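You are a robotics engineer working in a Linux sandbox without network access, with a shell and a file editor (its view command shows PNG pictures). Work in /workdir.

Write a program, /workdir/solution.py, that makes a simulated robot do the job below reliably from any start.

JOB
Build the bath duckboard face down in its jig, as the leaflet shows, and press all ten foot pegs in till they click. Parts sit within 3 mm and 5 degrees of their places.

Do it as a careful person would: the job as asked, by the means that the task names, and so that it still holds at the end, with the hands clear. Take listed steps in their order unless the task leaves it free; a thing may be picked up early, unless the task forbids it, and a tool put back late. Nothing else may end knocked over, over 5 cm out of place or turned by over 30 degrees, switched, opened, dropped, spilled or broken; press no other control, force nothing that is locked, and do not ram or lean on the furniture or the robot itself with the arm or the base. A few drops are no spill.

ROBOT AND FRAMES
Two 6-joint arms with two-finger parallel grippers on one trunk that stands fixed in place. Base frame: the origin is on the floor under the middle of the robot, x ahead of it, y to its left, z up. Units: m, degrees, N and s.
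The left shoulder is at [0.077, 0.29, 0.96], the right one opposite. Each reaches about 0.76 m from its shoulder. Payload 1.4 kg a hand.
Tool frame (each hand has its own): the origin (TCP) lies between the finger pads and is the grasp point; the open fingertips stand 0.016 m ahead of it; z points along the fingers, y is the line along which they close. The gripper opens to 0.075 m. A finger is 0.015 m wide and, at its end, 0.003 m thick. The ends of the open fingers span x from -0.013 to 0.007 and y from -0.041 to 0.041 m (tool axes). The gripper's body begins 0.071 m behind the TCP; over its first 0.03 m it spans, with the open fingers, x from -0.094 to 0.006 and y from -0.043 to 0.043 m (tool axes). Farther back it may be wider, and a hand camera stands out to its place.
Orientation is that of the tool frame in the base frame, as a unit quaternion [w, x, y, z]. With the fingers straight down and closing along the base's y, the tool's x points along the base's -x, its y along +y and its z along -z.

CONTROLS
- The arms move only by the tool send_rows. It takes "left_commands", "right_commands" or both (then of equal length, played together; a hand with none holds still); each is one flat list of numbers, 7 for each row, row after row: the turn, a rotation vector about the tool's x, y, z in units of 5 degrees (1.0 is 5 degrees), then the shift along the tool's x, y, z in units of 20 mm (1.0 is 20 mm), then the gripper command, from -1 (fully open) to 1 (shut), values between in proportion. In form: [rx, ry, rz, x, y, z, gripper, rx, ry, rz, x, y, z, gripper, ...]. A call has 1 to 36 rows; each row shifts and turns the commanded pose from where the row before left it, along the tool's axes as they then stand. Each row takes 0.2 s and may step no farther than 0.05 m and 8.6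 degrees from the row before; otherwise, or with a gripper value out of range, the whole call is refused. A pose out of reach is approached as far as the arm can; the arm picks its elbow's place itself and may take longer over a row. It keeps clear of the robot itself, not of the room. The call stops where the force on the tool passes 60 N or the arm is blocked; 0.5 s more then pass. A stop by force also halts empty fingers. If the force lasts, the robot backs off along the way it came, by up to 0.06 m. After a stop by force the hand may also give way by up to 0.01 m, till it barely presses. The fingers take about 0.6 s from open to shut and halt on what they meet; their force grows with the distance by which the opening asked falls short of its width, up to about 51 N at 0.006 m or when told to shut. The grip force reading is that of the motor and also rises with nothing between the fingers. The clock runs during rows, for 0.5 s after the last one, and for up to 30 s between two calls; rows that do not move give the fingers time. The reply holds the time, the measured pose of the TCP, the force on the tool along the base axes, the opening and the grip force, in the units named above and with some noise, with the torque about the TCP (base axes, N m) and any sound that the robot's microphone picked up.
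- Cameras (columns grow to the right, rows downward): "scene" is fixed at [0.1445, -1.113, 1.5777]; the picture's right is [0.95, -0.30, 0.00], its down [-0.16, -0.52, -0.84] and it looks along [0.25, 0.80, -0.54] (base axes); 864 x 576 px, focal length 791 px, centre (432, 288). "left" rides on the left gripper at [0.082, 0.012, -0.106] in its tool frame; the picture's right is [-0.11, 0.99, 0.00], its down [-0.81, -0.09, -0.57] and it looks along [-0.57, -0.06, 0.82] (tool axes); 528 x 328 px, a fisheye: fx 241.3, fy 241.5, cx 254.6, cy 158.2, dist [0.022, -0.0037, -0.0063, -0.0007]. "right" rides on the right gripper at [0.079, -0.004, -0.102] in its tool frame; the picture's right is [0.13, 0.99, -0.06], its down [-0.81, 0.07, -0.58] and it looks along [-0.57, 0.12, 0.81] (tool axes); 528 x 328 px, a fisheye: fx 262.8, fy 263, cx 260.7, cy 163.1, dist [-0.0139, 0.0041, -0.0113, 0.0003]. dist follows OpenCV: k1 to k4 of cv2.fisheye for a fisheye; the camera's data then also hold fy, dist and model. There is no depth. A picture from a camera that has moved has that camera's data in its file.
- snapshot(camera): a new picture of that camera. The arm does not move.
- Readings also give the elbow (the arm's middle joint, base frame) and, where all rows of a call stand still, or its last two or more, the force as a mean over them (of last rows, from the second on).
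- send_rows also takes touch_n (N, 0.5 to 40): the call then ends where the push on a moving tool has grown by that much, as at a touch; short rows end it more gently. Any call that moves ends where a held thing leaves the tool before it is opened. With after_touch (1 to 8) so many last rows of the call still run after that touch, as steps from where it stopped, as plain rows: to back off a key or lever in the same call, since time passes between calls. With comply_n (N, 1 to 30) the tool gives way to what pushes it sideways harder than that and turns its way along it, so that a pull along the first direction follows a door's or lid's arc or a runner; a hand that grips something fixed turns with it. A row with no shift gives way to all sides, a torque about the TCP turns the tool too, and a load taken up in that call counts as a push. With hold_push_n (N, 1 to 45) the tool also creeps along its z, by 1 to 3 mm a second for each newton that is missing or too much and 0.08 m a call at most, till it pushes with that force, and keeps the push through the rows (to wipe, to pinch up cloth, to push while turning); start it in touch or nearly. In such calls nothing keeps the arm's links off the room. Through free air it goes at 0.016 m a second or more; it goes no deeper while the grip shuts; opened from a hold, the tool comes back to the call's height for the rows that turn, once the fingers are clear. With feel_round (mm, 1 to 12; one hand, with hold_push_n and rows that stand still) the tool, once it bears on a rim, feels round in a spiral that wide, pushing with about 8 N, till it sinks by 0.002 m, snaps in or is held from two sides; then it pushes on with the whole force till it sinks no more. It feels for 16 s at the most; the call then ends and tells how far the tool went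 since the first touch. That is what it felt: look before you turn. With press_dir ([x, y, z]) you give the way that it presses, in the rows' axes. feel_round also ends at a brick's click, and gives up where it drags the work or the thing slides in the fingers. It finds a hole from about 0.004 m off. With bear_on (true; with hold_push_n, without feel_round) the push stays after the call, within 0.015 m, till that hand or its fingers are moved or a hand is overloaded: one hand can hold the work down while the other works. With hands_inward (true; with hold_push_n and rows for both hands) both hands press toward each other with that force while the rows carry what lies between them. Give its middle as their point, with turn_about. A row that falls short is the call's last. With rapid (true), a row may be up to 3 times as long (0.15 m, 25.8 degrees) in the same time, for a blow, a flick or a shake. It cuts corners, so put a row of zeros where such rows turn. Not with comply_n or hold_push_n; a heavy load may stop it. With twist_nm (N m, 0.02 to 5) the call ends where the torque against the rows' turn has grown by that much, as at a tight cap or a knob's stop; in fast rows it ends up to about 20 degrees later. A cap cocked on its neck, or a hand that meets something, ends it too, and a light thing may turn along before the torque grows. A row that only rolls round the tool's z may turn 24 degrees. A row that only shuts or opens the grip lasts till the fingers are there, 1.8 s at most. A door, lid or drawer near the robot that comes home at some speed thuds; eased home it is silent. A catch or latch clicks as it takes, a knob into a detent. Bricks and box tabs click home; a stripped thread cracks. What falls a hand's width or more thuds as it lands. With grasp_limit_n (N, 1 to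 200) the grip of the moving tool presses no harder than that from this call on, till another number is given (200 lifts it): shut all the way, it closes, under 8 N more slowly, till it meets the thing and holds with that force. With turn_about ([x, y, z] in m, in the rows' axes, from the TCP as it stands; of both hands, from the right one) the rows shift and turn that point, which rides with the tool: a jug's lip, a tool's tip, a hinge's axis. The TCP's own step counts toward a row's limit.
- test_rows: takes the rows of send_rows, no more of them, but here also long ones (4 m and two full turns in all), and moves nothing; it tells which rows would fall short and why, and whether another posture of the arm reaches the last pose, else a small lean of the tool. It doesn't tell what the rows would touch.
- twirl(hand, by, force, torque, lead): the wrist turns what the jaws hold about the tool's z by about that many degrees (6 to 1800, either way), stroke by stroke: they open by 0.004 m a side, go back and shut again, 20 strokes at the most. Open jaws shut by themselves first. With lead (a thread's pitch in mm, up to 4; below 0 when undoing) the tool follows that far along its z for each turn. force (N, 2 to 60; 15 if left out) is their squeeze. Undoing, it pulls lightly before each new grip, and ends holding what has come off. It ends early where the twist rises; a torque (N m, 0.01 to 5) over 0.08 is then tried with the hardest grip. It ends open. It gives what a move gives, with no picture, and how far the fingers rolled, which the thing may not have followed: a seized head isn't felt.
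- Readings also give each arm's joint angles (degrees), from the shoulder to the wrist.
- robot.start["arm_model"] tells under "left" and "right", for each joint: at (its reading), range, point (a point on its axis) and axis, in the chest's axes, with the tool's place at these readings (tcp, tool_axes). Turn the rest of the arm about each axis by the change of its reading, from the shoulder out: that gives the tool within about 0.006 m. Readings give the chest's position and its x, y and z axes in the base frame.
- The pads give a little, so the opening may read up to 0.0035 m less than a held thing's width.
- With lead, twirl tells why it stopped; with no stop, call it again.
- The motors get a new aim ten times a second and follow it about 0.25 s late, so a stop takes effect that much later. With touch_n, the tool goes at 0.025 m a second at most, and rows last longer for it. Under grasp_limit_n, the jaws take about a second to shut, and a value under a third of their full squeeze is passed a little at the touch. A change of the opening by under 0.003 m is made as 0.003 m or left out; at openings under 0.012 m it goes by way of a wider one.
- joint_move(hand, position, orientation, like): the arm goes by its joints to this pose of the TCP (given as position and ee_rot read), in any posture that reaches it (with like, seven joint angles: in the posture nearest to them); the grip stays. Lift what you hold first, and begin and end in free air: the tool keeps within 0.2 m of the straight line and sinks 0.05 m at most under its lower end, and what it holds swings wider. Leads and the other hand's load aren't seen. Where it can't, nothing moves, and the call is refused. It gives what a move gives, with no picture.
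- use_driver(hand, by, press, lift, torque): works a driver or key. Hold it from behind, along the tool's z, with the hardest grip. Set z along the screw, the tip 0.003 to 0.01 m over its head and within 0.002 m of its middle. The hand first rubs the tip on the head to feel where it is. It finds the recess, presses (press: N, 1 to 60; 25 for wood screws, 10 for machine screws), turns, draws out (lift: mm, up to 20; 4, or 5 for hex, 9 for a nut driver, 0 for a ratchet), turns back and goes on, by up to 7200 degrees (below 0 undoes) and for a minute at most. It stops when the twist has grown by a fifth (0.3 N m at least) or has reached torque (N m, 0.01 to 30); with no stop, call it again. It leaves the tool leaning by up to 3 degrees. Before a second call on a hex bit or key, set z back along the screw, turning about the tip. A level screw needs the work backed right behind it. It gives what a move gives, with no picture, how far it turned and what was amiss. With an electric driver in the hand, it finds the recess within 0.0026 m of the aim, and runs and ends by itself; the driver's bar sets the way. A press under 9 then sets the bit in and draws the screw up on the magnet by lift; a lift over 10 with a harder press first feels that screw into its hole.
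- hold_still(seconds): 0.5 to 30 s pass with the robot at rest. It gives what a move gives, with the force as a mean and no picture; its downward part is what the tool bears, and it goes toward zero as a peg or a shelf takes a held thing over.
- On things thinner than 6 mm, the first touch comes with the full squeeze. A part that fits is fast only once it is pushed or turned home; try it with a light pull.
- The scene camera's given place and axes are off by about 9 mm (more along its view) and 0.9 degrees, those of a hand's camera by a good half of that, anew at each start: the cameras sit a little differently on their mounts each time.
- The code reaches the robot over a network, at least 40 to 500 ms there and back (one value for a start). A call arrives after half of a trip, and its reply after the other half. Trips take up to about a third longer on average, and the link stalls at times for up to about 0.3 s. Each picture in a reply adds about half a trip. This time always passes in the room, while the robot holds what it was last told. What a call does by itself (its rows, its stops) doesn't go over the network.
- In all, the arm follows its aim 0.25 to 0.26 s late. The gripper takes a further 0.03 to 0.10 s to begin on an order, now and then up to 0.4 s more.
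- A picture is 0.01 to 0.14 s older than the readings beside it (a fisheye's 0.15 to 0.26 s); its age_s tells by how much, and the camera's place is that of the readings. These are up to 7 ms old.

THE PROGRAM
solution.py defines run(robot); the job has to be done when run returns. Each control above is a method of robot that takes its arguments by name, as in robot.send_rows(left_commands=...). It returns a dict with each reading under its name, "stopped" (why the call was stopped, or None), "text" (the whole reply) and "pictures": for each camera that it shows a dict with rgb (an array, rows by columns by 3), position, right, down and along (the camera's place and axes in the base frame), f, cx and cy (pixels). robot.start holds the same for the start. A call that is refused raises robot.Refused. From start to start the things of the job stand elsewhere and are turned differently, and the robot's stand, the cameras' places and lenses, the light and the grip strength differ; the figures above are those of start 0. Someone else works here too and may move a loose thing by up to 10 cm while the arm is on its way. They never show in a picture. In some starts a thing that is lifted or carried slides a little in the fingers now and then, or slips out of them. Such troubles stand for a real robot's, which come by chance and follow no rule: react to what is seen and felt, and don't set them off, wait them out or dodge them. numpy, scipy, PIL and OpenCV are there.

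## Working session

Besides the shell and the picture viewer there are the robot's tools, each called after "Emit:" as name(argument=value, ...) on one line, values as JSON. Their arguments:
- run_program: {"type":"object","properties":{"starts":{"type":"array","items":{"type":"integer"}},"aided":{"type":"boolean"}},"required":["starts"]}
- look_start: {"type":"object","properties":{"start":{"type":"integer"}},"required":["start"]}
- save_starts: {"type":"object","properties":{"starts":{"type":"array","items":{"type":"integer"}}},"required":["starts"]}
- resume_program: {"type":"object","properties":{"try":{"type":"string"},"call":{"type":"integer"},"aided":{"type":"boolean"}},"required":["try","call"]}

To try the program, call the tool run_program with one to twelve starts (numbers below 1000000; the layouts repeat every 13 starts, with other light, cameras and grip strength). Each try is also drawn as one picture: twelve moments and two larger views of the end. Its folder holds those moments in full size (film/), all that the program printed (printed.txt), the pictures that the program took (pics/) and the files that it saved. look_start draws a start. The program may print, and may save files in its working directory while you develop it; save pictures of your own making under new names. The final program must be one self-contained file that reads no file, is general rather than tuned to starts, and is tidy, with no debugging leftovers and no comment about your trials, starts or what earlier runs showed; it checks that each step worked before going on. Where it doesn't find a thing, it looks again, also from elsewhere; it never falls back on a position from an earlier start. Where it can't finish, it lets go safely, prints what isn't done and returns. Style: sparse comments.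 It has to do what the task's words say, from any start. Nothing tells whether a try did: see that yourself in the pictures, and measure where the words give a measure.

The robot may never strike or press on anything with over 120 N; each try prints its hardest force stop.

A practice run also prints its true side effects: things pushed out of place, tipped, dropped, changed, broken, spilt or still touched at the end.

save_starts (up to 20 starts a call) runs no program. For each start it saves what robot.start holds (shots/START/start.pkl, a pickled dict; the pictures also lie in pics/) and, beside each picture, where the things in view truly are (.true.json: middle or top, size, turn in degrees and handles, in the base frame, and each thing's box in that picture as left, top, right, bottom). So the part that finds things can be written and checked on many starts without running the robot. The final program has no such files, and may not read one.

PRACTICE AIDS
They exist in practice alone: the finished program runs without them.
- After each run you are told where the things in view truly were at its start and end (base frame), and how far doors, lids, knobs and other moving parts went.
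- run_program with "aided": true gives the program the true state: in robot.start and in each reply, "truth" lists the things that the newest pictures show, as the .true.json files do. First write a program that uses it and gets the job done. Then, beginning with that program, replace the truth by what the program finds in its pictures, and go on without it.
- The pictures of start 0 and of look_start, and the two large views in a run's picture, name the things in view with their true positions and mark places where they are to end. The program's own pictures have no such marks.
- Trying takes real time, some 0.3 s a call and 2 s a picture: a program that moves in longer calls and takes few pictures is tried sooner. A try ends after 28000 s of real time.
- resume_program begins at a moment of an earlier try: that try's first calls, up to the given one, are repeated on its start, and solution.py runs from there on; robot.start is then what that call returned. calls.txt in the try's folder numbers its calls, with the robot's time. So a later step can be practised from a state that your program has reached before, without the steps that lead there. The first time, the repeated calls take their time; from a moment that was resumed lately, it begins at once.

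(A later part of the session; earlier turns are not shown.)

```bash
cd /workdir && cat src/world.py
```

```text
class Bench:
    """The two arms, what they know of the things on the table, and how they get about and look."""

    def __init__(self, robot):
        self.robot = robot
        self.belief = Belief(View(robot.start["pictures"]["scene"]).T)
        self.arms = [Arm(robot, side, self.belief) for side in BASES]
        for arm in self.arms:
            self.belief.mounts[arm.side] = inv(arm.aim) @ View(robot.start["pictures"][arm.side]).T
        self.things = [solid([0.34, 0.86, 0.12], shift([0, 0, 0.81]))]
        self.jig, self.jig_lost = None, True

    @property
    def scale(self):
        return self.belief.scale

    @property
    def level(self):
        return self.belief.level

    def all_of(self, *kinds):
        return [thing for thing in self.things if thing.kind in kinds]

    def forget(self, stale):
        self.things = [thing for thing in self.things if thing not in stale]

    def nearest(self, point):
        return min(self.arms, key=lambda arm: norm(point - BASES[arm.side]))

    def gap(self, poses, width, skip=(), floor=None):
        things = [thing for thing in self.things if thing not in skip]
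        return clearance(poses, hand_balls(width), things, self.level if floor is None else floor)

    def arch(self, arm, q):
        """A path to motor angles that clears the things."""
        balls = hand_balls(arm.width)
        if arm.held:
            load = np.concatenate(Thing("load", arm.held.shape, arm.hold).lumps())
            balls = np.r_[balls, np.c_[load, np.zeros(len(load))]]
        things = [thing for thing in self.things if thing is not arm.held]
        best = None
        for rise, fold in ((0, 0), (4, 0), (8, 0), (14, 0), (14, 12), (22, 22), (35, 35), (25, 0)):
            detour = np.array([0, -rise, fold, 0, 0, 0]) * DEG
            count = int(norm((np.abs(q - arm.goal) + 2 * np.abs(detour)) * [2, 2, 1.5, 1, 1, 1]) / (7 * DEG)) + 3
            t = (1 - np.cos(np.linspace(0, np.pi, min(count, 33))))[:, None] / 2
            path = arm.goal + t * (q - arm.goal) + detour * np.abs(np.sin(np.pi * t)) ** 0.7
            gaps = clearance(np.array([self.belief.hand(arm.side, step) for step in path]), balls, things, self.level)
            short = (np.minimum(0.035, np.minimum(gaps[0] + 0.04 * t, gaps[-1] + 0.04 * (1 - t)))[:, 0] - gaps).max()
            if best is None or short < best[0]:
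                best = short, path
            if short < 0.004:
                break
        return best[1][1:]

    def swing(self, arm, q, fade=False):
        for _ in range(2):
            if arm.adrift:
                arm.resync()
            arm.follow(self.arch(arm, q), fade=fade)
            if np.abs(arm.q - q).max() < 4 * DEG:
                return
            note("ASTRAY", arm.side, q / DEG, (arm.q - q) / DEG, arm.bias / DEG)
            arm.adrift = True
        raise Failure("the arm does not get where it is sent")

    def rest(self, arm, turn=60):
        return np.array([turn if arm.side == "left" else -turn, 0, 95, 80, 0, 0]) * DEG

    def park(self, arm, turn=60):
        if np.abs(arm.q - self.rest(arm, turn)).max() > 5 * DEG:
            self.swing(arm, self.rest(arm, turn))

    def travel(self, arm, T):
        for other in self.arms:
            if other is not arm:
                self.park(other)
        self.swing(arm, arm.motors(T), fade=True)
        arm.learn(0.55)

    def arm_lumps(self, side, q):
        T, ball = self.belief.hand(side, q), unit(np.r_[CORNERS, np.eye(3), -np.eye(3)])
        chain = [BASES[side] - 0.08 * UP, *joints_at(side, q), apply(T, [-0.04, 0, -0.07])]
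        lumps = [np.r_[a + 0.055 * ball, b + 0.055 * ball] for a, b in zip(chain, chain[1:])]
        return lumps + [np.r_[chain[-1] + 0.07 * ball, apply(T, hand_balls(OPEN)[:, :3]), apply(T, [0.08, 0, -0.12] + 0.03 * ball)]]

    def picture(self, name):
        return View(self.robot.snapshot(camera=name)["pictures"][name])

    def locate(self, view, arm=None, state=None, width=None, count=600):
        """Masks the robot in a view, and corrects the camera's pose by the jig where that shows."""
        name = arm.side if arm else "scene"
        state = state or (arm and (arm.q, arm.way))
        view.T = self.belief.camera(name, state)
        lumps = [lump for other in self.arms if other is not arm for lump in self.arm_lumps(other.side, other.q)]
        if arm:
            lumps += [apply(self.belief.hand(name, *state), lump) for lump in hand_lumps(width or arm.width)]
            if arm.held:
                arm.held.T = arm.T @ arm.hold
        view = view.without(lumps)
        view.on_jig = bool(self.jig) and self.sight_jig(view, name, state, count)
        view.T = self.belief.camera(name, state)
        keep(self, view)
        return view

    def sight_jig(self, view, name, state, count):
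        """Learns from the jig's edges in a view; at a second try, allows for its having been pushed."""
        least = 0.6
        for slack in (0, 0.006):
            belief = copy.deepcopy(self.belief)
            belief.loosen_jig(slack)
            H, doubt = belief.expect(name, state)
            found = search(view, self.jig.shape, self.jig.T, doubt, self.all_of("slat", "batten", "peg"), 3000 if slack else count)
            note("  jig" if not slack else "  slack", name, found.support, found.count, found.step * U6, (found.step @ inv(doubt) @ found.step))
            if found.support < least or found.count < 36:
                least = max(0.68, found.support + 0.15)
                self.jig_lost |= 0 < found.support < min(0.43, found.count / 55)
            elif slack or found.step @ inv(doubt) @ found.step < 16:
                self.belief.loosen_jig(slack)
                self.belief.update(H, doubt, found)
                self.follow_jig()
                self.jig_lost = False
                return True
        return False

    def follow_jig(self):
        before = self.jig.T
        riders = [thing for thing in self.all_of("slat", "batten", "peg") if self.in_jig(thing)]
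        self.jig.T, self.jig.shape = self.belief.jig(), jig_shape(self.scale)
        for thing in riders:
            thing.T = self.jig.T @ inv(before) @ thing.T

    def in_jig(self, thing):
        return (np.abs(apply(inv(self.jig.T), thing.place)) < [0.12, 0.11, 0.07]).all()

    def look(self, arm):
        return self.locate(self.picture(arm.side), arm)

    def viewpoint(self, arm, point, distance, yaw=None):
        """A tool pose from which the hand's camera looks down on a point, clear of the fingers."""
        turn, tilt, lean, squint = choices(np.arange(-180, 180, 10) * DEG, np.arange(-30, 41, 5) * DEG,
                                           np.arange(-40, 41, 10) * DEG, np.array([0, -25, 25] if distance < 0.2 else [0]) * DEG)
        R, ray = tool_axes(turn, tilt, lean), about(0, squint) @ about(1, -20 * DEG) @ UP
        ray = (R @ ray[..., None])[..., 0]
        for reach in distance + np.arange(0, 0.25, 0.03):
            poses = pose(R, point - R @ self.belief.mounts[arm.side][:3, 3] - reach * ray)
            costs = 3 * np.arccos(np.clip(-ray[:, 2], -1, 1)) ** 2 + 0.3 * (np.abs(lean) + np.abs(squint) + strain(arm, poses, 0))
            costs += 0.1 * np.abs(arm.motors(poses) - arm.q).max(1) if yaw is None else 0.6 * np.abs(wrap(turn - yaw))
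            best, _ = cheapest(costs, lambda some: np.where(self.gap(poses[some], OPEN, floor=self.level + 0.04) > 0.02, 0, np.inf))
            if best is not None:
                return poses[best]
        raise Failure("no place to look from")

    def look_at(self, arm, point, distance=0.24, yaw=None):
        self.travel(arm, self.viewpoint(arm, point, distance, yaw))
        return self.look(arm)

    def refit(self, view, thing, spread, least=0.6):
        others = [other for other in self.all_of("jig", "block", "slat", "batten", "peg") if other is not thing]
        found = search(view, thing.shape, thing.T, spread, others, 300)
        note("  refit", thing.kind, found.support, found.count, found.step * U6)
        if found.support > least and found.count > 15:
            thing.T = found.T
        return thing.T is found.T

    def see_held(self, arm, *spreads):
        view = self.look(arm)
        arm.held.T = arm.T @ arm.hold
        if arm.width < 0.002:
            raise Failure("it is no longer in the hand")
        if any(self.refit(view, arm.held, spread, 0.65) for spread in spreads):
            arm.hold = inv(arm.T) @ arm.held.T
        return view

    def let_go(self, arm, room=0.007):
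        arm.held = None
        arm.grip(min(arm.width + room, OPEN))
        arm.rise(max(0.01, self.level + 0.08 - arm.T[2, 3]))

    def overviews(self):
        """Scene pictures, with the arms turned out of the way first one way and then others."""
        probe = View(self.robot.start["pictures"]["scene"])
        area = probe.project(np.mgrid[0.28:0.7:0.03, -0.5:0.65:0.03, self.level:self.level + 0.01].reshape(3, -1).T)
        turns, weight = (60, 40, 80, 100, 20, 0), np.ones(len(area))
        hidden = [np.array([sample(probe.without(self.arm_lumps(arm.side, self.rest(arm, turn))).usable, area) < 0.5
                            for turn in turns]) for arm in self.arms]
        for _ in range(2):
            picks = [(masks @ weight + 2 * np.arange(len(turns))).argmin() for masks in hidden]
            for arm, pick in zip(self.arms, picks):
                self.park(arm, turns[pick])
            weight += 20 * (hidden[0][picks[0]] | hidden[1][picks[1]])
            yield self.locate(self.picture("scene"))

    def views(self):
        """Ever more pictures of the whole table: the scene camera's, then the hands'."""
        yield from self.overviews()
        for x, y in itertools.product((0.52, 0.36), (0.1, 0.3, 0.5, -0.1, -0.3, -0.45)):
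            with contextlib.suppress(Failure):
                yield self.look_at(self.arms[y < 0], np.array([x, y, self.level]), 0.33)

    def seek_jig(self):
        """Finds the jig, at the start and whenever it has not been where it was expected."""
        views = self.views()
        while self.jig_lost:
            note("MOVED")
            view = next(views, None)
            if view is None:
                raise Failure("the jig was not found")
            if self.jig_lost and (found := find_jig(view, self.level, self.scale)).support > 0.5 and found.count > 100:
                if not self.jig:
                    self.jig = Thing("jig", None, found.T)
                    self.things.append(self.jig)
                self.belief.put_jig(pose(found.T[:3, :3], view.on_level(found.T[:3, 3], self.level + PLATE)))
                self.follow_jig()
                self.locate(self.picture("scene"))

    def find_mount(self, arm, shots):
        """Corrects the place of the hand's camera by the outline of the fingers."""
        for view, _, _ in shots:
            view.T = self.belief.mounts[arm.side]
        doubt = covariance([0.4, 0.4, 0.4, 5, 4, 5])
        guesses = [search(view, finger_shape(width), np.eye(4), doubt, count=3000).T for view, _, width in shots]
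        T = max(guesses, key=lambda guess: sum(fit(view, finger_shape(width), guess, doubt / 100, reaches=(2,)).count
                                               for view, _, width in shots))
        fits = [fit(view, finger_shape(width), np.eye(4), doubt, reaches=(3, 2, 2), step=six(T)) for view, _, width in shots]
        step = np.linalg.solve(inv(doubt) + sum(found.information for found in fits),
                               sum((found.information + inv(doubt)) @ found.step for found in fits))
        note("mount", arm.side, step * U6, [found.support for found in fits])
        self.belief.mounts[arm.side] = inv(nudge(step)) @ self.belief.mounts[arm.side]

    def first_looks(self, arm):
        """Looks at the jig from high up, with several openings of the fingers; returns how often it showed."""
        outward = np.arctan2(*(self.jig.place - BASES[arm.side])[1::-1])
        shots, seen = [], 0
        for opening, distance, turn in ((0.075, 0.30, 0), (0.048, 0.25, -70), (0.021, 0.22, 0), (0.036, 0.25, 70)):
            arm.opening = opening
            self.travel(arm, self.viewpoint(arm, self.jig.place, distance, outward + turn * DEG))
            shots.append((self.picture(arm.side), (arm.q, arm.way), arm.width))
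        self.find_mount(arm, shots)
        for view, state, width in shots:
            self.belief.moved(arm.side, 30 * DEG)
            seen += self.locate(view, arm, state, width, 6000).on_jig
        return seen

    def calibrate(self, arm):
        """Learns the arm's errors from views of the jig, at last from those that tell most."""
        for _ in range(4):
            self.seek_jig()
            with contextlib.suppress(Failure):
                if self.first_looks(arm) > 2 and not self.jig_lost:
                    poses = self.far_poses(arm)
                    for _ in range(min(4, len(poses))):
                        gains = [np.linalg.det(self.belief.expect(arm.side, (arm.motors(T), 0))[1]) for T in poses]
                        self.travel(arm, poses.pop(np.argmax(gains)))
                        self.look(arm)
                    if not self.jig_lost:
                        return
        raise Failure("the jig was not seen from the hand")

    def far_poses(self, arm):
        """Tool poses from all over the arm's range in which its camera has the jig in view."""
        view = View(self.robot.start["pictures"][arm.side])

        def shown(T):
            view.T = T @ self.belief.mounts[arm.side]
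            return len(trace(view, self.jig.shape, self.jig.T)[0])

        x, y, yaw, tilt = choices(np.arange(-0.27, 0.01, 0.09), np.arange(-0.36, 0.25, 0.12), np.arange(0, 360, 30) * DEG,
                                  np.array([-35, 15, 55]) * DEG)
        poses = pose(tool_axes(yaw, tilt), self.jig.place + np.c_[x, y, 0 * x + 0.11])
        poses = poses[(strain(arm, poses) < 1) & (np.abs(arm.motors(poses)[:, 0]) < 55 * DEG)]
        return [T for T in poses[self.gap(poses, OPEN, floor=self.level + 0.04) > 0.02] if shown(T) > 150]
```

```bash
cd /workdir && cat src/arm.py src/plan.py src/kin.py
```

```text
OPEN = 0.075
STIFFNESS = np.array([80, 80, 80, 20, 20, 20])
DITHER = np.array([0.52, 0.85, -0.72, 0.6, -0.55, 0.4]) * DEG
FRICTION = np.array([0.25, 1.0, 0.45, 0.35, 0.5, 0.3]) * DEG
FADE = np.linspace(2.5, 0.9, 10)
LONGEST_LEAD = [0.232, 33 * DEG, 23 * DEG]  # shift, pitch and wrist; beyond them the arm counts as blocked
PADS = np.array([0.001, 0, 0.011])


class Failure(Exception):
    """A step did not work out."""


class Arm:
    """Moves one arm by true poses. A fading dither frees its joints from their friction."""

    def __init__(self, robot, side, belief):
        self.robot, self.side, self.belief = robot, side, belief
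        self.q, self.bias, self.way = np.zeros(6), np.zeros(6), np.zeros(6)
        self.read(robot.start)
        self.aim = forward(side, self.q)
        self.opening, self.goal = OPEN, self.q
        self.held, self.hold, self.adrift, self.clicks = None, None, False, 0

    @property
    def T(self):
        return self.belief.hand(self.side, self.q, self.way)

    def motors(self, T):
        return self.belief.motors(self.side, T)

    def read(self, reply):
        angles = np.delete(reply[self.side + "_joint angles"], 2) - [0, 0, 0, 0, 90, 0]
        q = angles * DEG * ([-1, 1, 1, 1, 1, -1] if self.side == "left" else [1, 1, 1, 1, -1, 1])
        T, turn = forward(self.side, q), Rotation.from_quat(np.roll(reply[self.side + "_ee_rot"], -1))
        error = np.r_[reply[self.side + "_position"] - T[:3, 3], rotvec(turn.as_matrix() @ T[:3, :3].T), np.zeros(6)]
        weight = np.repeat([8, 1, 1.3], [3, 3, 6])
        q += np.linalg.lstsq(np.r_[jacobian(self.side, q), np.eye(6)] * weight[:, None], error * weight, rcond=None)[0]
        self.belief.moved(self.side, np.abs(q - self.q).max())
        self.q, self.width, self.reply = q, reply[self.side + "_grip_width"], reply

    def send(self, commands, **options):
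        """Plays joint commands as rows."""
        rows = []
        for q in commands:
            goal = forward(self.side, np.clip(q, LOWEST - 2 * DEG, HIGHEST + 2 * DEG))
            step = six(inv(self.aim) @ goal)
            for left in range(int(max(norm(step[:3]) / (8.4 * DEG), norm(step[3:]) / 0.048)) + 1, 0, -1):
                step = six(inv(self.aim) @ goal) / left
                self.aim = self.aim @ nudge(step)
                rows.append([*step[:3] / (5 * DEG), *step[3:] / 0.02, 1 - 2 * self.opening / OPEN])
        for first in range(0, len(rows), 36):
            self.read(self.robot.send_rows(**{self.side + "_commands": np.ravel(rows[first:first + 36]).tolist()}, **options))
            self.clicks += any(sound in self.reply["text"].partition("heard")[2] for sound in ("snap", "click"))
            if self.reply["stopped"]:
                note("STOP", self.reply["stopped"])
                self.aim, self.goal, self.adrift = forward(self.side, self.q), self.q, True
                raise Failure(self.reply["stopped"])
            if "out of reach" in self.reply["text"]:
                self.resync()
                raise Failure("a pose was out of reach")

    def resync(self):
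        """Makes the commanded pose, which a stop leaves in doubt, a known one again."""
        T = self.aim = forward(self.side, self.q)
        with contextlib.suppress(self.robot.Refused):
            self.read(self.robot.joint_move(hand=self.side, position=T[:3, 3].tolist(),
                                            orientation=np.roll(Rotation.from_matrix(T[:3, :3]).as_quat(), 1).tolist()))
        self.goal, self.bias, self.adrift = self.q, np.zeros(6), False

    def follow(self, path, shake=0.0, fade=True, load=0.0):
        """Runs along motor angles, with a dither on the way and one that fades at the end."""
        sizes = np.r_[np.full(len(path), shake), FADE if fade else [], 0]
        path = np.r_[path, [path[-1]] * (len(sizes) - len(path))]
        self.goal = path[-1]
        self.send(path - self.bias + load + np.outer(sizes * (-1) ** np.arange(len(sizes))[::-1], DITHER))
        self.way = np.tanh((self.goal + load - self.q) / (0.3 * DEG)) * (not fade)

    def line(self, poses, pace):
        start, path = self.belief.hand(self.side, self.goal), []
        for T in poses:
            step = six(inv(start) @ T)
            count = int(max(norm(step[3:]), 0.15 * norm(step[:3])) / pace) + 1
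            path += [start @ nudge(step * k / count) for k in range(1, count + 1)]
            start = T
        return self.motors(np.array(path))

    def glide(self, *poses, pace=0.004, fade=True, push=0.0):
        """Goes through poses in straight lines, bearing down by push newtons."""
        self.follow(self.line(poses, pace), 1.9, fade, self.load(-push * UP))

    def slide(self, T, pace=0.003):
        """Goes straight without a dither, the commands ahead by the joints' friction."""
        path = self.line([T], pace)
        self.way, self.goal = np.tanh((path[-1] - self.goal) / (0.15 * DEG)), path[-1]
        self.send(path - self.bias + FRICTION * self.way)

    def learn(self, gain):
        """In free air, takes note of how far the joints hang off their commands."""
        self.bias = np.clip(self.bias + gain * np.clip(self.q - self.goal, -DEG, DEG), -2 * DEG, 2 * DEG)

    def settle(self, T):
        self.glide(T, pace=0.006)
        self.learn(0.3)

    def rise(self, height, pace=0.006):
        self.goal = self.q
        self.glide(self.T, shift(height * UP) @ self.T, pace=pace, fade=False)

    def lift(self, height):
        self.goal = self.q
        self.slide(shift(height * UP) @ self.T, 0.005)

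    def bear(self, T, forces, shake=1.9, sway=0.0):
        """Presses down at a pose, by each force for one row, and sways the push in a figure of eight."""
        self.goal, phase = self.motors(T), np.linspace(0, 2 * np.pi, len(forces) + 1)[1:]
        pushes = np.c_[sway * np.sin(phase), 0.7 * sway * np.sin(2 * phase), -np.asarray(forces)] @ about(2, self.q[0]).T
        leads = self.load(pushes, PADS)
        sizes = np.abs([norm(leads @ jacobian(self.side, self.q)[:3].T, axis=1), leads[:, 1:4].sum(1), leads[:, 3]])
        leads /= np.maximum((sizes.T / LONGEST_LEAD).max(1, keepdims=True), 1)
        self.send(self.goal - self.bias + leads + np.outer(np.r_[shake * (-1) ** np.arange(len(forces) - 1), 0], DITHER))

    def load(self, force, point=(0, 0, 0)):
        """The lead of the commands that makes a tool point push with this force."""
        return force @ jacobian(self.side, self.q, point)[:3] / STIFFNESS

    def grip(self, opening):
        self.opening = opening
        self.send([inverse(self.side, self.aim)] * (2 if opening else 5), grasp_limit_n=200)


class Thing:
    def __init__(self, kind, shape, T, face=0):
        self.kind, self.shape, self.T, self.face = kind, shape, T, face
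        self.doubt, self.sure = None, True

    @property
    def place(self):
        return self.T[:3, 3]

    def lumps(self):
        """Short convex pieces that together cover it."""
        pieces = []
        for box in self.shape.boxes:
            count = int(box[3] / 0.012) + 1
            pieces += [apply(self.T, box[:3] + box[3:] * ([2 * k + 1 - count, 0, 0] + CORNERS) / [count, 1, 1])
                       for k in range(count)]
        return pieces


def solid(size, T):
    shape = Shape()
    shape.box([0, 0, 0], size, ANY, 1.0)
    return Thing("furniture", shape.done(), T)


def hand_balls(width):
    """Points (tool frame) with radii that outline the hand, its camera and its wrist."""
    balls = []
    for z in (16, 12, 7, 2, -4, -11, -20, -30, -41, -52):
        back, thick = np.interp(-z, [-16, 11, 52], [-6, -30, -68]), np.interp(-z, [-16, 11, 52], [3, 7.7, 24.5])
        for x, y in itertools.product(np.linspace(7, back, 3 if z > 5 else 5), (0, thick)):
            balls += [[x, side * (500 * width + y), z, 0 if z > 0 else 2] for side in (-1, 1)]
    balls += [[x, y, -73, 7] for x in (-92, -45, 4) for y in np.linspace(-45, 45, 7)]
    balls += [[79, y, -120, 22] for y in (-6, 14)] + [[40, 0, -135, 12], [-44, 0, -120, 45], [-44, 0, -190, 50]]
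    return np.array(balls) / 1000


def clearance(poses, balls, things, floor):
    """Least distance of the balls from the things and the floor, for each pose."""
    points = apply(poses, balls[:, :3])
    gaps = np.minimum(points[..., 2] - floor, 0.1)
    for thing in things:
        local = apply(inv(thing.T), points)
        near = (np.abs(local) < (np.abs(thing.shape.boxes[:, :3]) + thing.shape.boxes[:, 3:]).max(0) + 0.07).all(-1)
        gaps[near] = np.minimum(gaps[near], thing.shape.distance(local[near]))
    return (gaps - balls[:, 3]).min(-1, initial=0.1)


def strain(arm, poses, lift=0.04):
    """A cost that grows near the joints' limits, at these poses and just above them."""
    room = np.inf
    for q in (arm.motors(poses), arm.motors(shift(lift * UP) @ poses)):
        room = np.minimum(room, np.minimum(q - LOWEST, HIGHEST - q))
    cost = (np.maximum(1 - room / (np.array([10, 10, 22, 10, 15, 15]) * DEG), 0) ** 2).sum(-1)
    return np.where(room.min(-1) > 1.5 * DEG, 2 * cost, np.inf)


def crowding(gap, wanted=0.003):
    return np.where(gap > -0.0015, 3 * np.maximum(1 - gap / wanted, 0) ** 2, np.inf)


def cheapest(costs, extra):
    """Index and cost of the best choice; the dear extra cost is worked out only as far as needed."""
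    order = np.argsort(costs)[:np.isfinite(costs).sum()]
    best, least = None, np.inf
    for first in range(0, min(len(order), 3000), 100):
        some = order[first:first + 100]
        if costs[some[0]] >= least:
            break
        total = costs[some] + extra(some)
        if total.min() < least:
            best, least = some[total.argmin()], total.min()
    return best, least


def choices(*axes):
    return [axis.ravel() for axis in np.meshgrid(*axes, indexing="ij")]


def fingertips(width):
    return np.array([[x, side * width / 2, 0.016] for x in (-0.005, 0.007) for side in (-1, 1)])


def tips_at(R, middle, lowest, width):
    """Tool poses with the pads' ends over a point and the lowest fingertip corner at a height."""
    T = pose(R, middle - R @ PADS)
    T[..., 2, 3] = lowest - (R[..., 2, :] @ fingertips(width).T).min(-1)
    return T
import collections
import contextlib
import copy
import itertools

import cv2
import numpy as np
from numpy.linalg import inv, norm
from scipy import ndimage
from scipy.optimize import linear_sum_assignment
from scipy.sparse import csgraph
from scipy.spatial.transform import Rotation

UP = np.array([0.0, 0.0, 1.0])
DEG = np.pi / 180
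BASES = {"left": np.array([0.06, 0.3, 0.96]), "right": np.array([0.06, -0.3, 0.96])}
LINKS = np.array([0.02, 0.264, 0.25224, 0.074])
CRANK = -13.76 * DEG
TOOL = np.array([0.044, 0.0, 0.1663])
LOWEST = np.array([-140, -80, 28, -85, -83, -114]) * DEG
HIGHEST = np.array([140, 114, 170, 85, 83, 114]) * DEG


def unit(v):
    return v / norm(v, axis=-1, keepdims=True)


def rot(vector):
    return cv2.Rodrigues(np.asarray(vector, float))[0]


def rotvec(matrix):
    return Rotation.from_matrix(matrix).as_rotvec()


def wrap(angle, period=2 * np.pi):
    return (angle + period / 2) % period - period / 2


def heading(yaw):
    return np.array([np.cos(yaw), np.sin(yaw), 0.0])


def pose(R, p):
    T = np.zeros(np.broadcast_shapes(np.shape(R)[:-2], np.shape(p)[:-1]) + (4, 4))
    T[..., :3, :3], T[..., :3, 3], T[..., 3, 3] = R, p, 1
    return T


def apply(T, points):
    return np.asarray(points) @ np.swapaxes(T[..., :3, :3], -1, -2) + (T[:3, 3] if T.ndim == 2 else T[..., None, :3, 3])


def nudge(step):
    return pose(rot(step[:3]), step[3:6])


def six(T):
    return np.r_[rotvec(T[:3, :3]), T[:3, 3]]


def shift(vector):
    return pose(np.eye(3), vector)


def yaw_of(T):
    return np.arctan2(T[1, 0], T[0, 0])


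def about(axis, angle):
    """Turns about a base axis (0, 1 or 2), for one angle or an array of them."""
    angle = np.asarray(angle, float)
    i, j = (axis + 1) % 3, (axis + 2) % 3
    R = np.zeros(angle.shape + (3, 3))
    R[..., axis, axis] = 1
    R[..., i, i] = R[..., j, j] = np.cos(angle)
    R[..., j, i], R[..., i, j] = np.sin(angle), -np.sin(angle)
    return R


def tool_axes(yaw, tilt=0.0, lean=0.0):
    """Fingers down, then tilted ahead about their closing line, then leant to the left."""
    return about(2, yaw) @ about(0, lean) @ about(1, np.pi - np.asarray(tilt))


def joints_at(side, q):
    """Shoulder, elbow and the two wrist points."""
    out = heading(q[0])
    angles = np.array([np.pi / 2, q[1], q[1] + q[2] + CRANK, q[1] + q[2] + q[3]])[:, None]
    return BASES[side] + np.cumsum(LINKS[:, None] * (np.sin(angles) * out + np.cos(angles) * UP), 0)


def forward(side, q):
    R = about(2, q[0]) @ about(1, q[1] + q[2] + q[3]) @ about(0, -q[4]) @ about(2, q[5])
    return pose(R, joints_at(side, q)[3] + R @ TOOL)


def inverse(side, T):
    """Joint angles for one tool pose or many."""
    R = T[..., :3, :3]
    wrist = T[..., :3, 3] - R @ TOOL - BASES[side]
    yaw = np.arctan2(wrist[..., 1], wrist[..., 0])
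    local = about(2, -yaw) @ R
    pitch = np.arctan2(local[..., 0, 2], local[..., 2, 2]) % (2 * np.pi)
    r = np.hypot(wrist[..., 0], wrist[..., 1]) - LINKS[0] - LINKS[3] * np.sin(pitch)
    z = wrist[..., 2] - LINKS[3] * np.cos(pitch)
    upper, fore = LINKS[1:3]
    bend = np.arccos(np.clip((r * r + z * z - upper ** 2 - fore ** 2) / (2 * upper * fore), -1, 1))
    lift = np.arctan2(r, z) - np.arctan2(fore * np.sin(bend), upper + fore * np.cos(bend))
    return np.stack([yaw, lift, bend - CRANK, pitch - lift - bend + CRANK, np.arcsin(np.clip(local[..., 1, 2], -1, 1)),
                     np.arctan2(local[..., 1, 0], local[..., 1, 1])], -1)


def jacobian(side, q, point=(0, 0, 0)):
    """Shift of a tool point (rows 0-2) and turn (rows 3-5) per joint, in base axes."""
    T, (shoulder, elbow, wrist, flange) = forward(side, q), joints_at(side, q)
    across = heading(q[0] + np.pi / 2)
    axes = np.array([UP, across, across, across, np.cross(unit(flange - wrist), across), T[:3, 2]])
    pivots = np.array([BASES[side], shoulder, elbow, wrist, flange, flange])
    return np.r_[np.cross(axes, apply(T, point) - pivots).T, axes.T]


def levers(q):
    """Lever of the hand's weight about each joint."""
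    upper, fore, hand = np.moveaxis(np.cumsum(q[..., 1:4], -1), -1, 0)
    wrist = 0.14 * np.sin(hand)
    elbow = wrist + LINKS[2] * np.sin(fore + CRANK)
    return np.stack([0 * hand, elbow + LINKS[1] * np.sin(upper), elbow, wrist, 0.07 * np.sin(q[..., 4]), 0 * hand], -1)
```

```bash
cd /workdir && cat src/shapes.py src/fit.py src/cam.py src/x15.py
```

```text
DARK, BRIGHT, ANY = 1, -1, 0
CORNERS = np.mgrid[-1:2:2, -1:2:2, -1:2:2].reshape(3, -1).T
PLATE, MAT = 0.010, 0.008
PITCH, SPAN = 0.042, 0.065
SLAT, BATTEN, BLOCK = (0.24, 0.032, 0.014), (0.224, 0.024, 0.018), (0.173, 0.126, 0.025)
NOTCH, BORE = 0.004, 0.00345
HEAD_R, HEAD_H, SHANK_R, PEG_L = 0.0085, 0.010, 0.003, 0.032
HEAD = -HEAD_H / 2 * UP
SLAT_HOLES = np.array([[-SPAN, 0, 0], [SPAN, 0, 0]])
BATTEN_HOLES = np.array([[k * PITCH, 0, 0] for k in range(-2, 3)])
BLOCK_HOLES = np.array([[(k // 3 - 1.5) * 0.048, (1 - k % 3) * 0.048, 0] for k in range(10)])


class Shape:
    """Edge samples of a rigid thing, and the boxes it is made of. Its origin is the middle of its top."""

    def __init__(self, scale=1.0):
        self.scale, self.rows, self.boxes = scale, [], []

    def edge(self, a, b, faces, outward, kind, gap):
        length = norm(b - a)
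        count = max(1, int(length / gap))
        margin = min(0.0025, 0.4 * length) / length
        for t in (np.linspace(margin, 1 - margin, count) if count > 1 else [0.5]):
            self.rows.append(np.concatenate([a + t * (b - a), (b - a) / length, *faces, outward, [kind]]))

    def box(self, centre, size, kind, gap, top_only=False):
        centre, half, axes = np.asarray(centre, float), np.asarray(size) / 2, np.eye(3)
        self.boxes.append(np.r_[centre, half])
        for k, i, j in ((0, 1, 2), (1, 0, 2), (2, 0, 1)):
            for a, b in itertools.product((-axes[i], axes[i]), (-axes[j], axes[j])):
                middle, along = centre + half * (a + b), half[k] * axes[k]
                if not top_only:
                    self.edge(middle - along, middle + along, (a, b), a + b, kind, gap)
                elif b[2] > 0:
                    self.edge(middle - along, middle + along, (UP, -UP), a, kind, gap)

    def holes(self, centres, count):
        for centre, angle in itertools.product(centres, np.arange(count) * 2 * np.pi / count):
            out = heading(angle)
            self.rows.append(np.concatenate([centre + BORE * out, heading(angle + np.pi / 2), UP, -UP, out, [DARK]]))

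    def done(self):
        self.rows, self.boxes = np.array(self.rows), np.reshape(self.boxes, (-1, 6)) * self.scale
        self.rows[:, :3] *= self.scale
        return self

    def outline(self, eye):
        """Points, tangents, outward directions and kinds of the edges that an eye sees."""
        point, tangent, a, b, outward, kind = np.split(self.rows, [3, 6, 9, 12, 15], axis=1)
        sight = eye - point
        keep = (sight * a).sum(1) * (sight * b).sum(1) < 0
        keep[keep] = ~self.hides(eye, point[keep], -1e-4)
        return point[keep], tangent[keep], outward[keep], kind[keep, 0]

    def hides(self, eye, points, grow):
        rays = points - eye
        rays = np.where(np.abs(rays) < 1e-9, 1e-9, rays)[:, None]
        middle, half = (self.boxes[:, :3] - eye) / rays, (self.boxes[:, 3:] + grow) / np.abs(rays)
        enter, leave = (middle - half).max(2), (middle + half).min(2)
        return ((enter < leave) & (enter > 0) & (enter < 1)).any(1)

    def distance(self, points):
        beyond = np.abs(points[..., None, :] - self.boxes[:, :3]) - self.boxes[:, 3:]
        return (norm(np.maximum(beyond, 0), axis=-1) + np.minimum(beyond.max(-1), 0)).min(-1)


class PegShape(Shape):
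    """A round head, and below it a shank with a ball end."""

    def __init__(self, scale):
        super().__init__(scale)
        self.boxes = scale * np.array([[0, 0, -HEAD_H / 2, 0.9 * HEAD_R, 0.9 * HEAD_R, HEAD_H / 2],
                                       [0, 0, -PEG_L / 2, SHANK_R, SHANK_R, PEG_L / 2]])

    def outline(self, eye):
        eye, rows = eye / self.scale, []
        across, ball = unit(np.cross(UP, eye) + 1e-9), (SHANK_R - PEG_L) * UP
        for z, face in ((0, 1), (-HEAD_H, -1)):
            for out in map(heading, np.arange(28) * np.pi / 14):
                point = HEAD_R * out + z * UP
                behind_shank = face < 0 and eye[2] < z and abs(point @ across) < SHANK_R + 0.001
                if (eye - point) @ out * face * (eye[2] - z) < 0 and not behind_shank:
                    rows.append([*point, -out[1], out[0], 0, *(out + face * UP), DARK])
        for out in (across, -across):
            rows += [[*(HEAD_R * out - z * UP), *UP, *out, DARK] for z in np.linspace(0.2, 0.8, 4) * HEAD_H]
            for z in np.linspace(-HEAD_H - 0.003, ball[2], 9):
                point = SHANK_R * out + z * UP
                rows.append([*point, *UP, *out, ANY])
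        onward = unit(np.cross(across, eye - ball))
        for angle in np.linspace(0.15, 0.85, 6) * np.pi:
            out = np.cos(angle) * across + np.sin(angle) * onward
            rows.append([*(ball + SHANK_R * out), *(np.cos(angle) * onward - np.sin(angle) * across), *out, ANY])
        point, tangent, outward, kind = np.split(np.array(rows), [3, 6, 9], axis=1)
        crossing = point + (eye - point) * (-HEAD_H - point[:, 2:]) / (eye[2] - point[:, 2:] + 1e-9)
        keep = (kind[:, 0] == DARK) | (eye[2] < -HEAD_H) | (np.hypot(*crossing.T[:2]) > HEAD_R + 0.001)
        return point[keep] * self.scale, tangent[keep], outward[keep], kind[keep, 0]


def jig_shape(scale):
    shape = Shape(scale)
    shape.box([0, 0, -PLATE / 2], [0.2682, 0.2382, PLATE], BRIGHT, 0.014, top_only=True)
    for end in (-1, 1):
        shape.box([end * 0.125, 0, 0.00265], [0.0079, 0.1992, 0.0053], DARK, 0.012)
        for k in range(6):
            shape.box([end * 0.105, (k - 2.5) * PITCH, 0.00265], [0.0193, 0.0083, 0.0053], DARK, 0.0056)
        for side, pair in itertools.product((-1, 1), (-1, 1)):
            shape.box([end * SPAN + pair * 0.0165, side * 0.108, 0.0103], [0.0075, 0.009, 0.0206], DARK, 0.0044)
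    return shape.done()


def drilled_shape(scale, size, holes):
    shape = Shape(scale)
    shape.box([0, 0, -size[2] / 2], size, ANY, 0.01, top_only=True)
    shape.holes(holes, 16 if len(holes) < 3 else 10)
    return shape.done()


def bar_shape(scale, kind, face=0):
    """A slat or a batten that lies the right way up (face 0), on its side (1) or upside down (2)."""
    (length, width, height), holes, notch = (SLAT, SLAT_HOLES, 0) if kind == "slat" else (BATTEN, BATTEN_HOLES, NOTCH)
    if face != 1:
        return drilled_shape(scale, (length, width, height - notch * face / 2), holes)
    shape = Shape(scale)
    shape.box([0, 0, -width / 2], (length, height, width), ANY, 0.005, top_only=True)
    for row in shape.rows:
        if row[1] == -height / 2 and abs(wrap(row[0], PITCH)) < SLAT[1] / 2:
            row[1] += notch
    return shape.done()


def finger_shape(width):
    shape = Shape()
    front = np.array([[7, -0.3, 16], [7, 2.8, 16], [7, 7.6, -10.9], [7, 19.0, -38.2]]) / 1000
    back = np.array([[-4.2, -0.4, 16], [-63.9, 2.95, -50]]) / 1000
    for mirror in np.array([[1, 1, 1], [1, -1, 1]]):
        for (a, b), outward, gap in ((front[:2], UP, 0.003), (front[1:3], [0, 1, 0], 0.0025),
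                                     (front[2:], [0, 1, 0], 0.0028), (back, [0, -1, 0], 0.007)):
            a, b = ([a, b] + np.array([0, width / 2, 0])) * mirror
            shape.edge(a, b, (UP, -UP), outward * mirror, DARK, gap)
    return shape.done()


def hand_lumps(width):
    """The fingers and the gripper's body as convex point sets in the tool frame."""
    levels = [(0.016, -0.005, 0.003), (-0.011, -0.030, 0.0078), (-0.052, -0.068, 0.025), (-0.066, -0.085, 0.025)]
    rings = [np.array([[x, width / 2 + y, z] for x in np.linspace(0.007, back, 4) for y in (0, thick)])
             for z, back, thick in levels]
    lumps = [np.r_[a, b] * [1, side, 1] for a, b in zip(rings, rings[1:]) for side in (-1, 1)]
    return lumps + [np.mgrid[-0.094:0.007:4j, -0.055:0.055:5j, -0.11:-0.062:2j].reshape(3, -1).T]


Fit = collections.namedtuple("Fit", "T step information support count")


def trace(view, shape, T, others=()):
    """The edge samples that a view should show: points, pixels, outward normals and kinds."""
    eye = view.T[:3, 3]
    point, tangent, outward, kind = shape.outline(apply(inv(T), eye))
    uv, ahead, beside = view.project(apply(T, np.stack([point, point + 1e-4 * tangent, point + 1e-4 * outward])))
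    normal = unit(ahead - uv + 1e-12)[:, ::-1] * [1, -1]
    normal *= np.sign((normal * (beside - uv)).sum(1))[:, None]
    keep = sample(view.usable, uv) > 0.99
    for other in others:
        if keep.any():
            back = inv(other.T)
            keep[keep] = ~other.shape.hides(apply(back, eye), apply(back @ T, point[keep]), [0.0005, 0.0005, -0.001])
    return point[keep], uv[keep], normal[keep], kind[keep]


def edge_offsets(view, uv, normal, kind, reach):
    """How far along each normal the picture has an edge of that kind, and whether it has one."""
    steps = np.arange(-reach - 1, reach + 1.01, 0.5)
    line = uv[:, None] + normal[:, None] * steps[:, None]
    profile = sample(view.rgb, line)
    slope, steps = profile[:, 2:] - profile[:, :-2], steps[2:-2]
    slope = np.where(kind[:, None] == ANY, np.sqrt((slope ** 2).mean(2)), kind[:, None] * slope.mean(2))
    before, here, after = slope[:, :-2], slope[:, 1:-1], slope[:, 2:]
    peak = (here >= after) & (here > before) & (here > view.faintest) & (sample(view.usable, line[:, 2:-2]) > 0.5)
    best = np.arange(len(uv)), (peak * here * np.exp(-(steps / reach) ** 2)).argmax(1)
    curve = np.minimum(before[best] - 2 * here[best] + after[best], -1e-6)
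    return (steps[best[1]] + 0.25 * (before[best] - after[best]) / curve) * peak[best], peak[best]


def covariance(spread):
    spread = np.asarray(spread, float)
    return spread if spread.ndim == 2 else np.diag((spread * ([DEG] * 3 + [0.001] * 3)) ** 2)


def fit(view, shape, T, spread, others=(), reaches=(5, 4, 3, 2, 2), step=np.zeros(6)):
    """Moves a shape onto its edges in a view; spread is the doubt about T (degrees and mm, own axes)."""
    prior = inv(covariance(spread))
    for reach in reaches:
        point, uv, normal, kind = trace(view, shape, T @ nudge(step), others)
        if len(point) < 8:
            return Fit(T, np.zeros(6), np.zeros((6, 6)), 0.0, 0)
        offset, found = edge_offsets(view, uv, normal, kind, reach)
        turned = point @ rot(step[:3]).T
        moved = view.project(apply(T, turned + step[3:] + 1e-5 * np.eye(3)[:, None]))
        slope = ((moved - uv) * normal).sum(2).T / 1e-5
        J, change = np.c_[np.cross(turned, slope), slope], np.zeros(6)
        for width in (0.6, 0.4, 0.25, 0.25):
            weight = found / (1 + ((offset - J @ change) / (width * reach)) ** 2) ** 2 / 0.7 ** 2
            information = (J.T * weight) @ J
            change = np.linalg.solve(information + prior, (J.T * weight) @ offset - prior @ step)
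        step = step + change
    agree = found & (np.abs(offset - J @ change) < 0.9)
    return Fit(T @ nudge(step), step, information, agree.mean(), int(agree.sum()))


def search(view, shape, T, spread, others=(), count=1500):
    """Like fit, for a pose that may be many pixels off."""
    soft = cv2.GaussianBlur(np.log(view.rgb.mean(2) + 10), (0, 0), 1.8)
    slope = np.dstack([cv2.Sobel(soft, cv2.CV_32F, 1, 0), cv2.Sobel(soft, cv2.CV_32F, 0, 1)])
    slope *= (view.usable / (norm(slope, axis=2) + 0.4))[..., None]
    point, _, normal, kind = trace(view, shape, T, others)
    if len(point) < 8:
        return fit(view, shape, T, spread, others)
    rng = np.random.default_rng(0)
    some = rng.permutation(len(point))[:120]
    root = np.linalg.cholesky(covariance(spread))

    def scores(steps):
        moved = point[some] @ Rotation.from_rotvec(-steps[:, :3]).as_matrix() + steps[:, None, 3:]
        match = (sample(slope, view.project(apply(T, moved))) * normal[some]).sum(2)
        return np.where(kind[some] == ANY, np.abs(match), kind[some] * match).mean(1)

    steps = 1.2 * rng.normal(size=(count, 6)) @ root.T
    fits = [fit(view, shape, T, spread, others)]
    for step in steps[np.argsort(-scores(steps))[:4]]:
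        for shrink in (0.3, 0.15):
            near = step + shrink * np.r_[np.zeros((1, 6)), rng.normal(size=(150, 6))] @ root.T
            step = near[scores(near).argmax()]
        fits.append(fit(view, shape, T, spread, others, step=step))
    return max(fits, key=lambda found: found.count * found.support)


class View:
    """A picture with its lens; T is the camera's pose in the room."""

    def __init__(self, picture):
        self.rgb = cv2.GaussianBlur(np.asarray(picture["rgb"], np.float32), (0, 0), 0.6)
        self.faintest = 1 + 2 * np.percentile(np.abs(self.rgb[:, 1:] - self.rgb[:, :-1]).mean(2), 50)
        axes = np.array([picture[k] for k in ("right", "down", "along")], float).T
        self.T = pose(Rotation.from_matrix(axes).as_matrix(), picture["position"])
        self.focal = np.array([picture["f"], picture.get("fy", picture["f"])], float)
        self.centre = np.array([picture["cx"], picture["cy"]], float) - 0.5
        self.dist = np.asarray(picture["dist"], float) if picture.get("model") == "fisheye" else None
        self.usable = np.zeros(self.rgb.shape[:2], np.float32)
        self.usable[3:-3, 3:-3] = 1
        if self.dist is not None:
            v, u = np.indices(self.usable.shape)
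            self.usable[np.hypot(u - u.mean(), v - v.mean()) > 0.95 * u.mean()] = 0

    def bend(self, angle):
        a2, k = angle * angle, self.dist
        return angle * (1 + a2 * (k[0] + a2 * (k[1] + a2 * (k[2] + a2 * k[3]))))

    def project(self, points):
        local = apply(inv(self.T), points)
        if self.dist is None:
            return local[..., :2] / np.maximum(local[..., 2:], 0.02) * self.focal + self.centre
        radius = np.maximum(np.hypot(local[..., 0], local[..., 1]), 1e-9)
        angle = np.arctan2(radius, local[..., 2])
        bent = self.bend(np.minimum(angle, 1.25)) + np.maximum(angle - 1.25, 0)
        return local[..., :2] * (bent / radius)[..., None] * self.focal + self.centre

    def on_level(self, points, z):
        """Where the sight lines through points meet a level."""
        rays = points - self.T[:3, 3]
        return self.T[:3, 3] + rays * (z - self.T[2, 3]) / rays[..., 2:]

    def without(self, lumps, grow=3):
        """The same view with the outlines of some convex point sets ruled out."""
        other = copy.copy(self)
        other.usable = self.usable.copy()
        for lump in lumps:
            lump = lump[apply(inv(self.T), lump)[:, 2] > 0.005]
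            if len(lump) > 2:
                hull = cv2.convexHull(np.int32(np.round(self.project(lump))))
                cv2.fillConvexPoly(other.usable, hull, 0)
                cv2.polylines(other.usable, [hull], True, 0, 2 * grow)
        return other


def sample(image, uv):
    uv = np.asarray(uv, np.float32)
    if uv.ndim == 2:
        return sample(image, uv[None])[0] if len(uv) else np.zeros((0,) + image.shape[2:])
    return cv2.remap(image, uv, None, cv2.INTER_LINEAR)


def roll(job, bar, angle):
    carry, T = min(((job.best_carry(bar, bar.T, T, [angle]), T) for T in job.lay_bys(bar, job.berths)), key=lambda o: o[0].cost)
    _, grasp, rest, arm, _ = carry
    note("ROLL", bar.kind, bar.face, carry.cost, arm.side, T[:3, 3] * 1000, "tilt", -np.arcsin(grasp[2, 0]) / DEG, arm.motors(T @ rest @ grasp) / DEG)
    job.approach(arm, bar, grasp)
    job.take_bar(arm, bar, grasp)
    job.travel(arm, shift(0.035 * UP) @ T @ rest @ inv(arm.hold))
    job.locate(job.picture("scene"))
    job.set_down(arm, T @ rest)
    bar.face = (bar.face - 1) if bar.face else 1
    bar.shape = bar_shape(job.scale, bar.kind, bar.face)
    bar.T = pose(about(2, yaw_of(bar.T)), [*apply(bar.T, -0.006 * UP)[:2], job.level + 2 * bar.shape.boxes[0, 5]])
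    view = job.look_at(arm, bar.place, 0.2)
    fits = [search(view, bar.shape, bar.T @ pose(about(2, e), np.zeros(3)), [1, 1, 3, 8, 8, 3]) for e in (0, np.pi)]
    note("sides", [f.support for f in fits], [f.count for f in fits])
    bar.T = fits[0].T
    next(job.overviews())


def run(robot):
    job = restore(robot, "/workdir/runs/023_start2/slat.pkl")
    job.berths = [pose(about(2, -14 * DEG), [x, y, job.level]) for x, y in ((.62, .2856), (.5967, .184), (.6146, .2372), (.551, .0665), (.568, .1277))]
    bar = max(job.all_of("batten"), key=lambda b: -b.place[1])
    for _ in range(4):
        roll(job, bar, 55 if bar.face == 1 else 64)
        if bar.face == 0 and _ == 1:
            bar.face, bar.shape = 2, bar_shape(job.scale, "batten", 2)
    bar = job.seated("slat")[2]
    arm = job.arms[0]
    _, grasp, rest = job.plan_carry(arm, bar, bar.T, bar.T, [0])
    job.approach(arm, bar, grasp)
    job.take_bar(arm, bar, grasp)
    for r in (100, -100):
        T = pose(about(0, r * DEG) @ about(2, 0), [0.45, 0.05, 0.92])
        for e in (0, np.pi):
            G = T @ pose(about(2, e), np.zeros(3)) @ inv(arm.hold)
            if r < 0 and np.isfinite(strain(arm, G)):
                job.travel(arm, G)
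                job.locate(job.picture("scene"))
                return
    T = pose(about(0, -75 * DEG), [0.45, 0.05, 0.92])
    G = min((T @ pose(about(2, e), np.zeros(3)) @ inv(arm.hold) for e in (0, np.pi)), key=lambda G: strain(arm, G))
    job.travel(arm, G)
    job.locate(job.picture("scene"))
```

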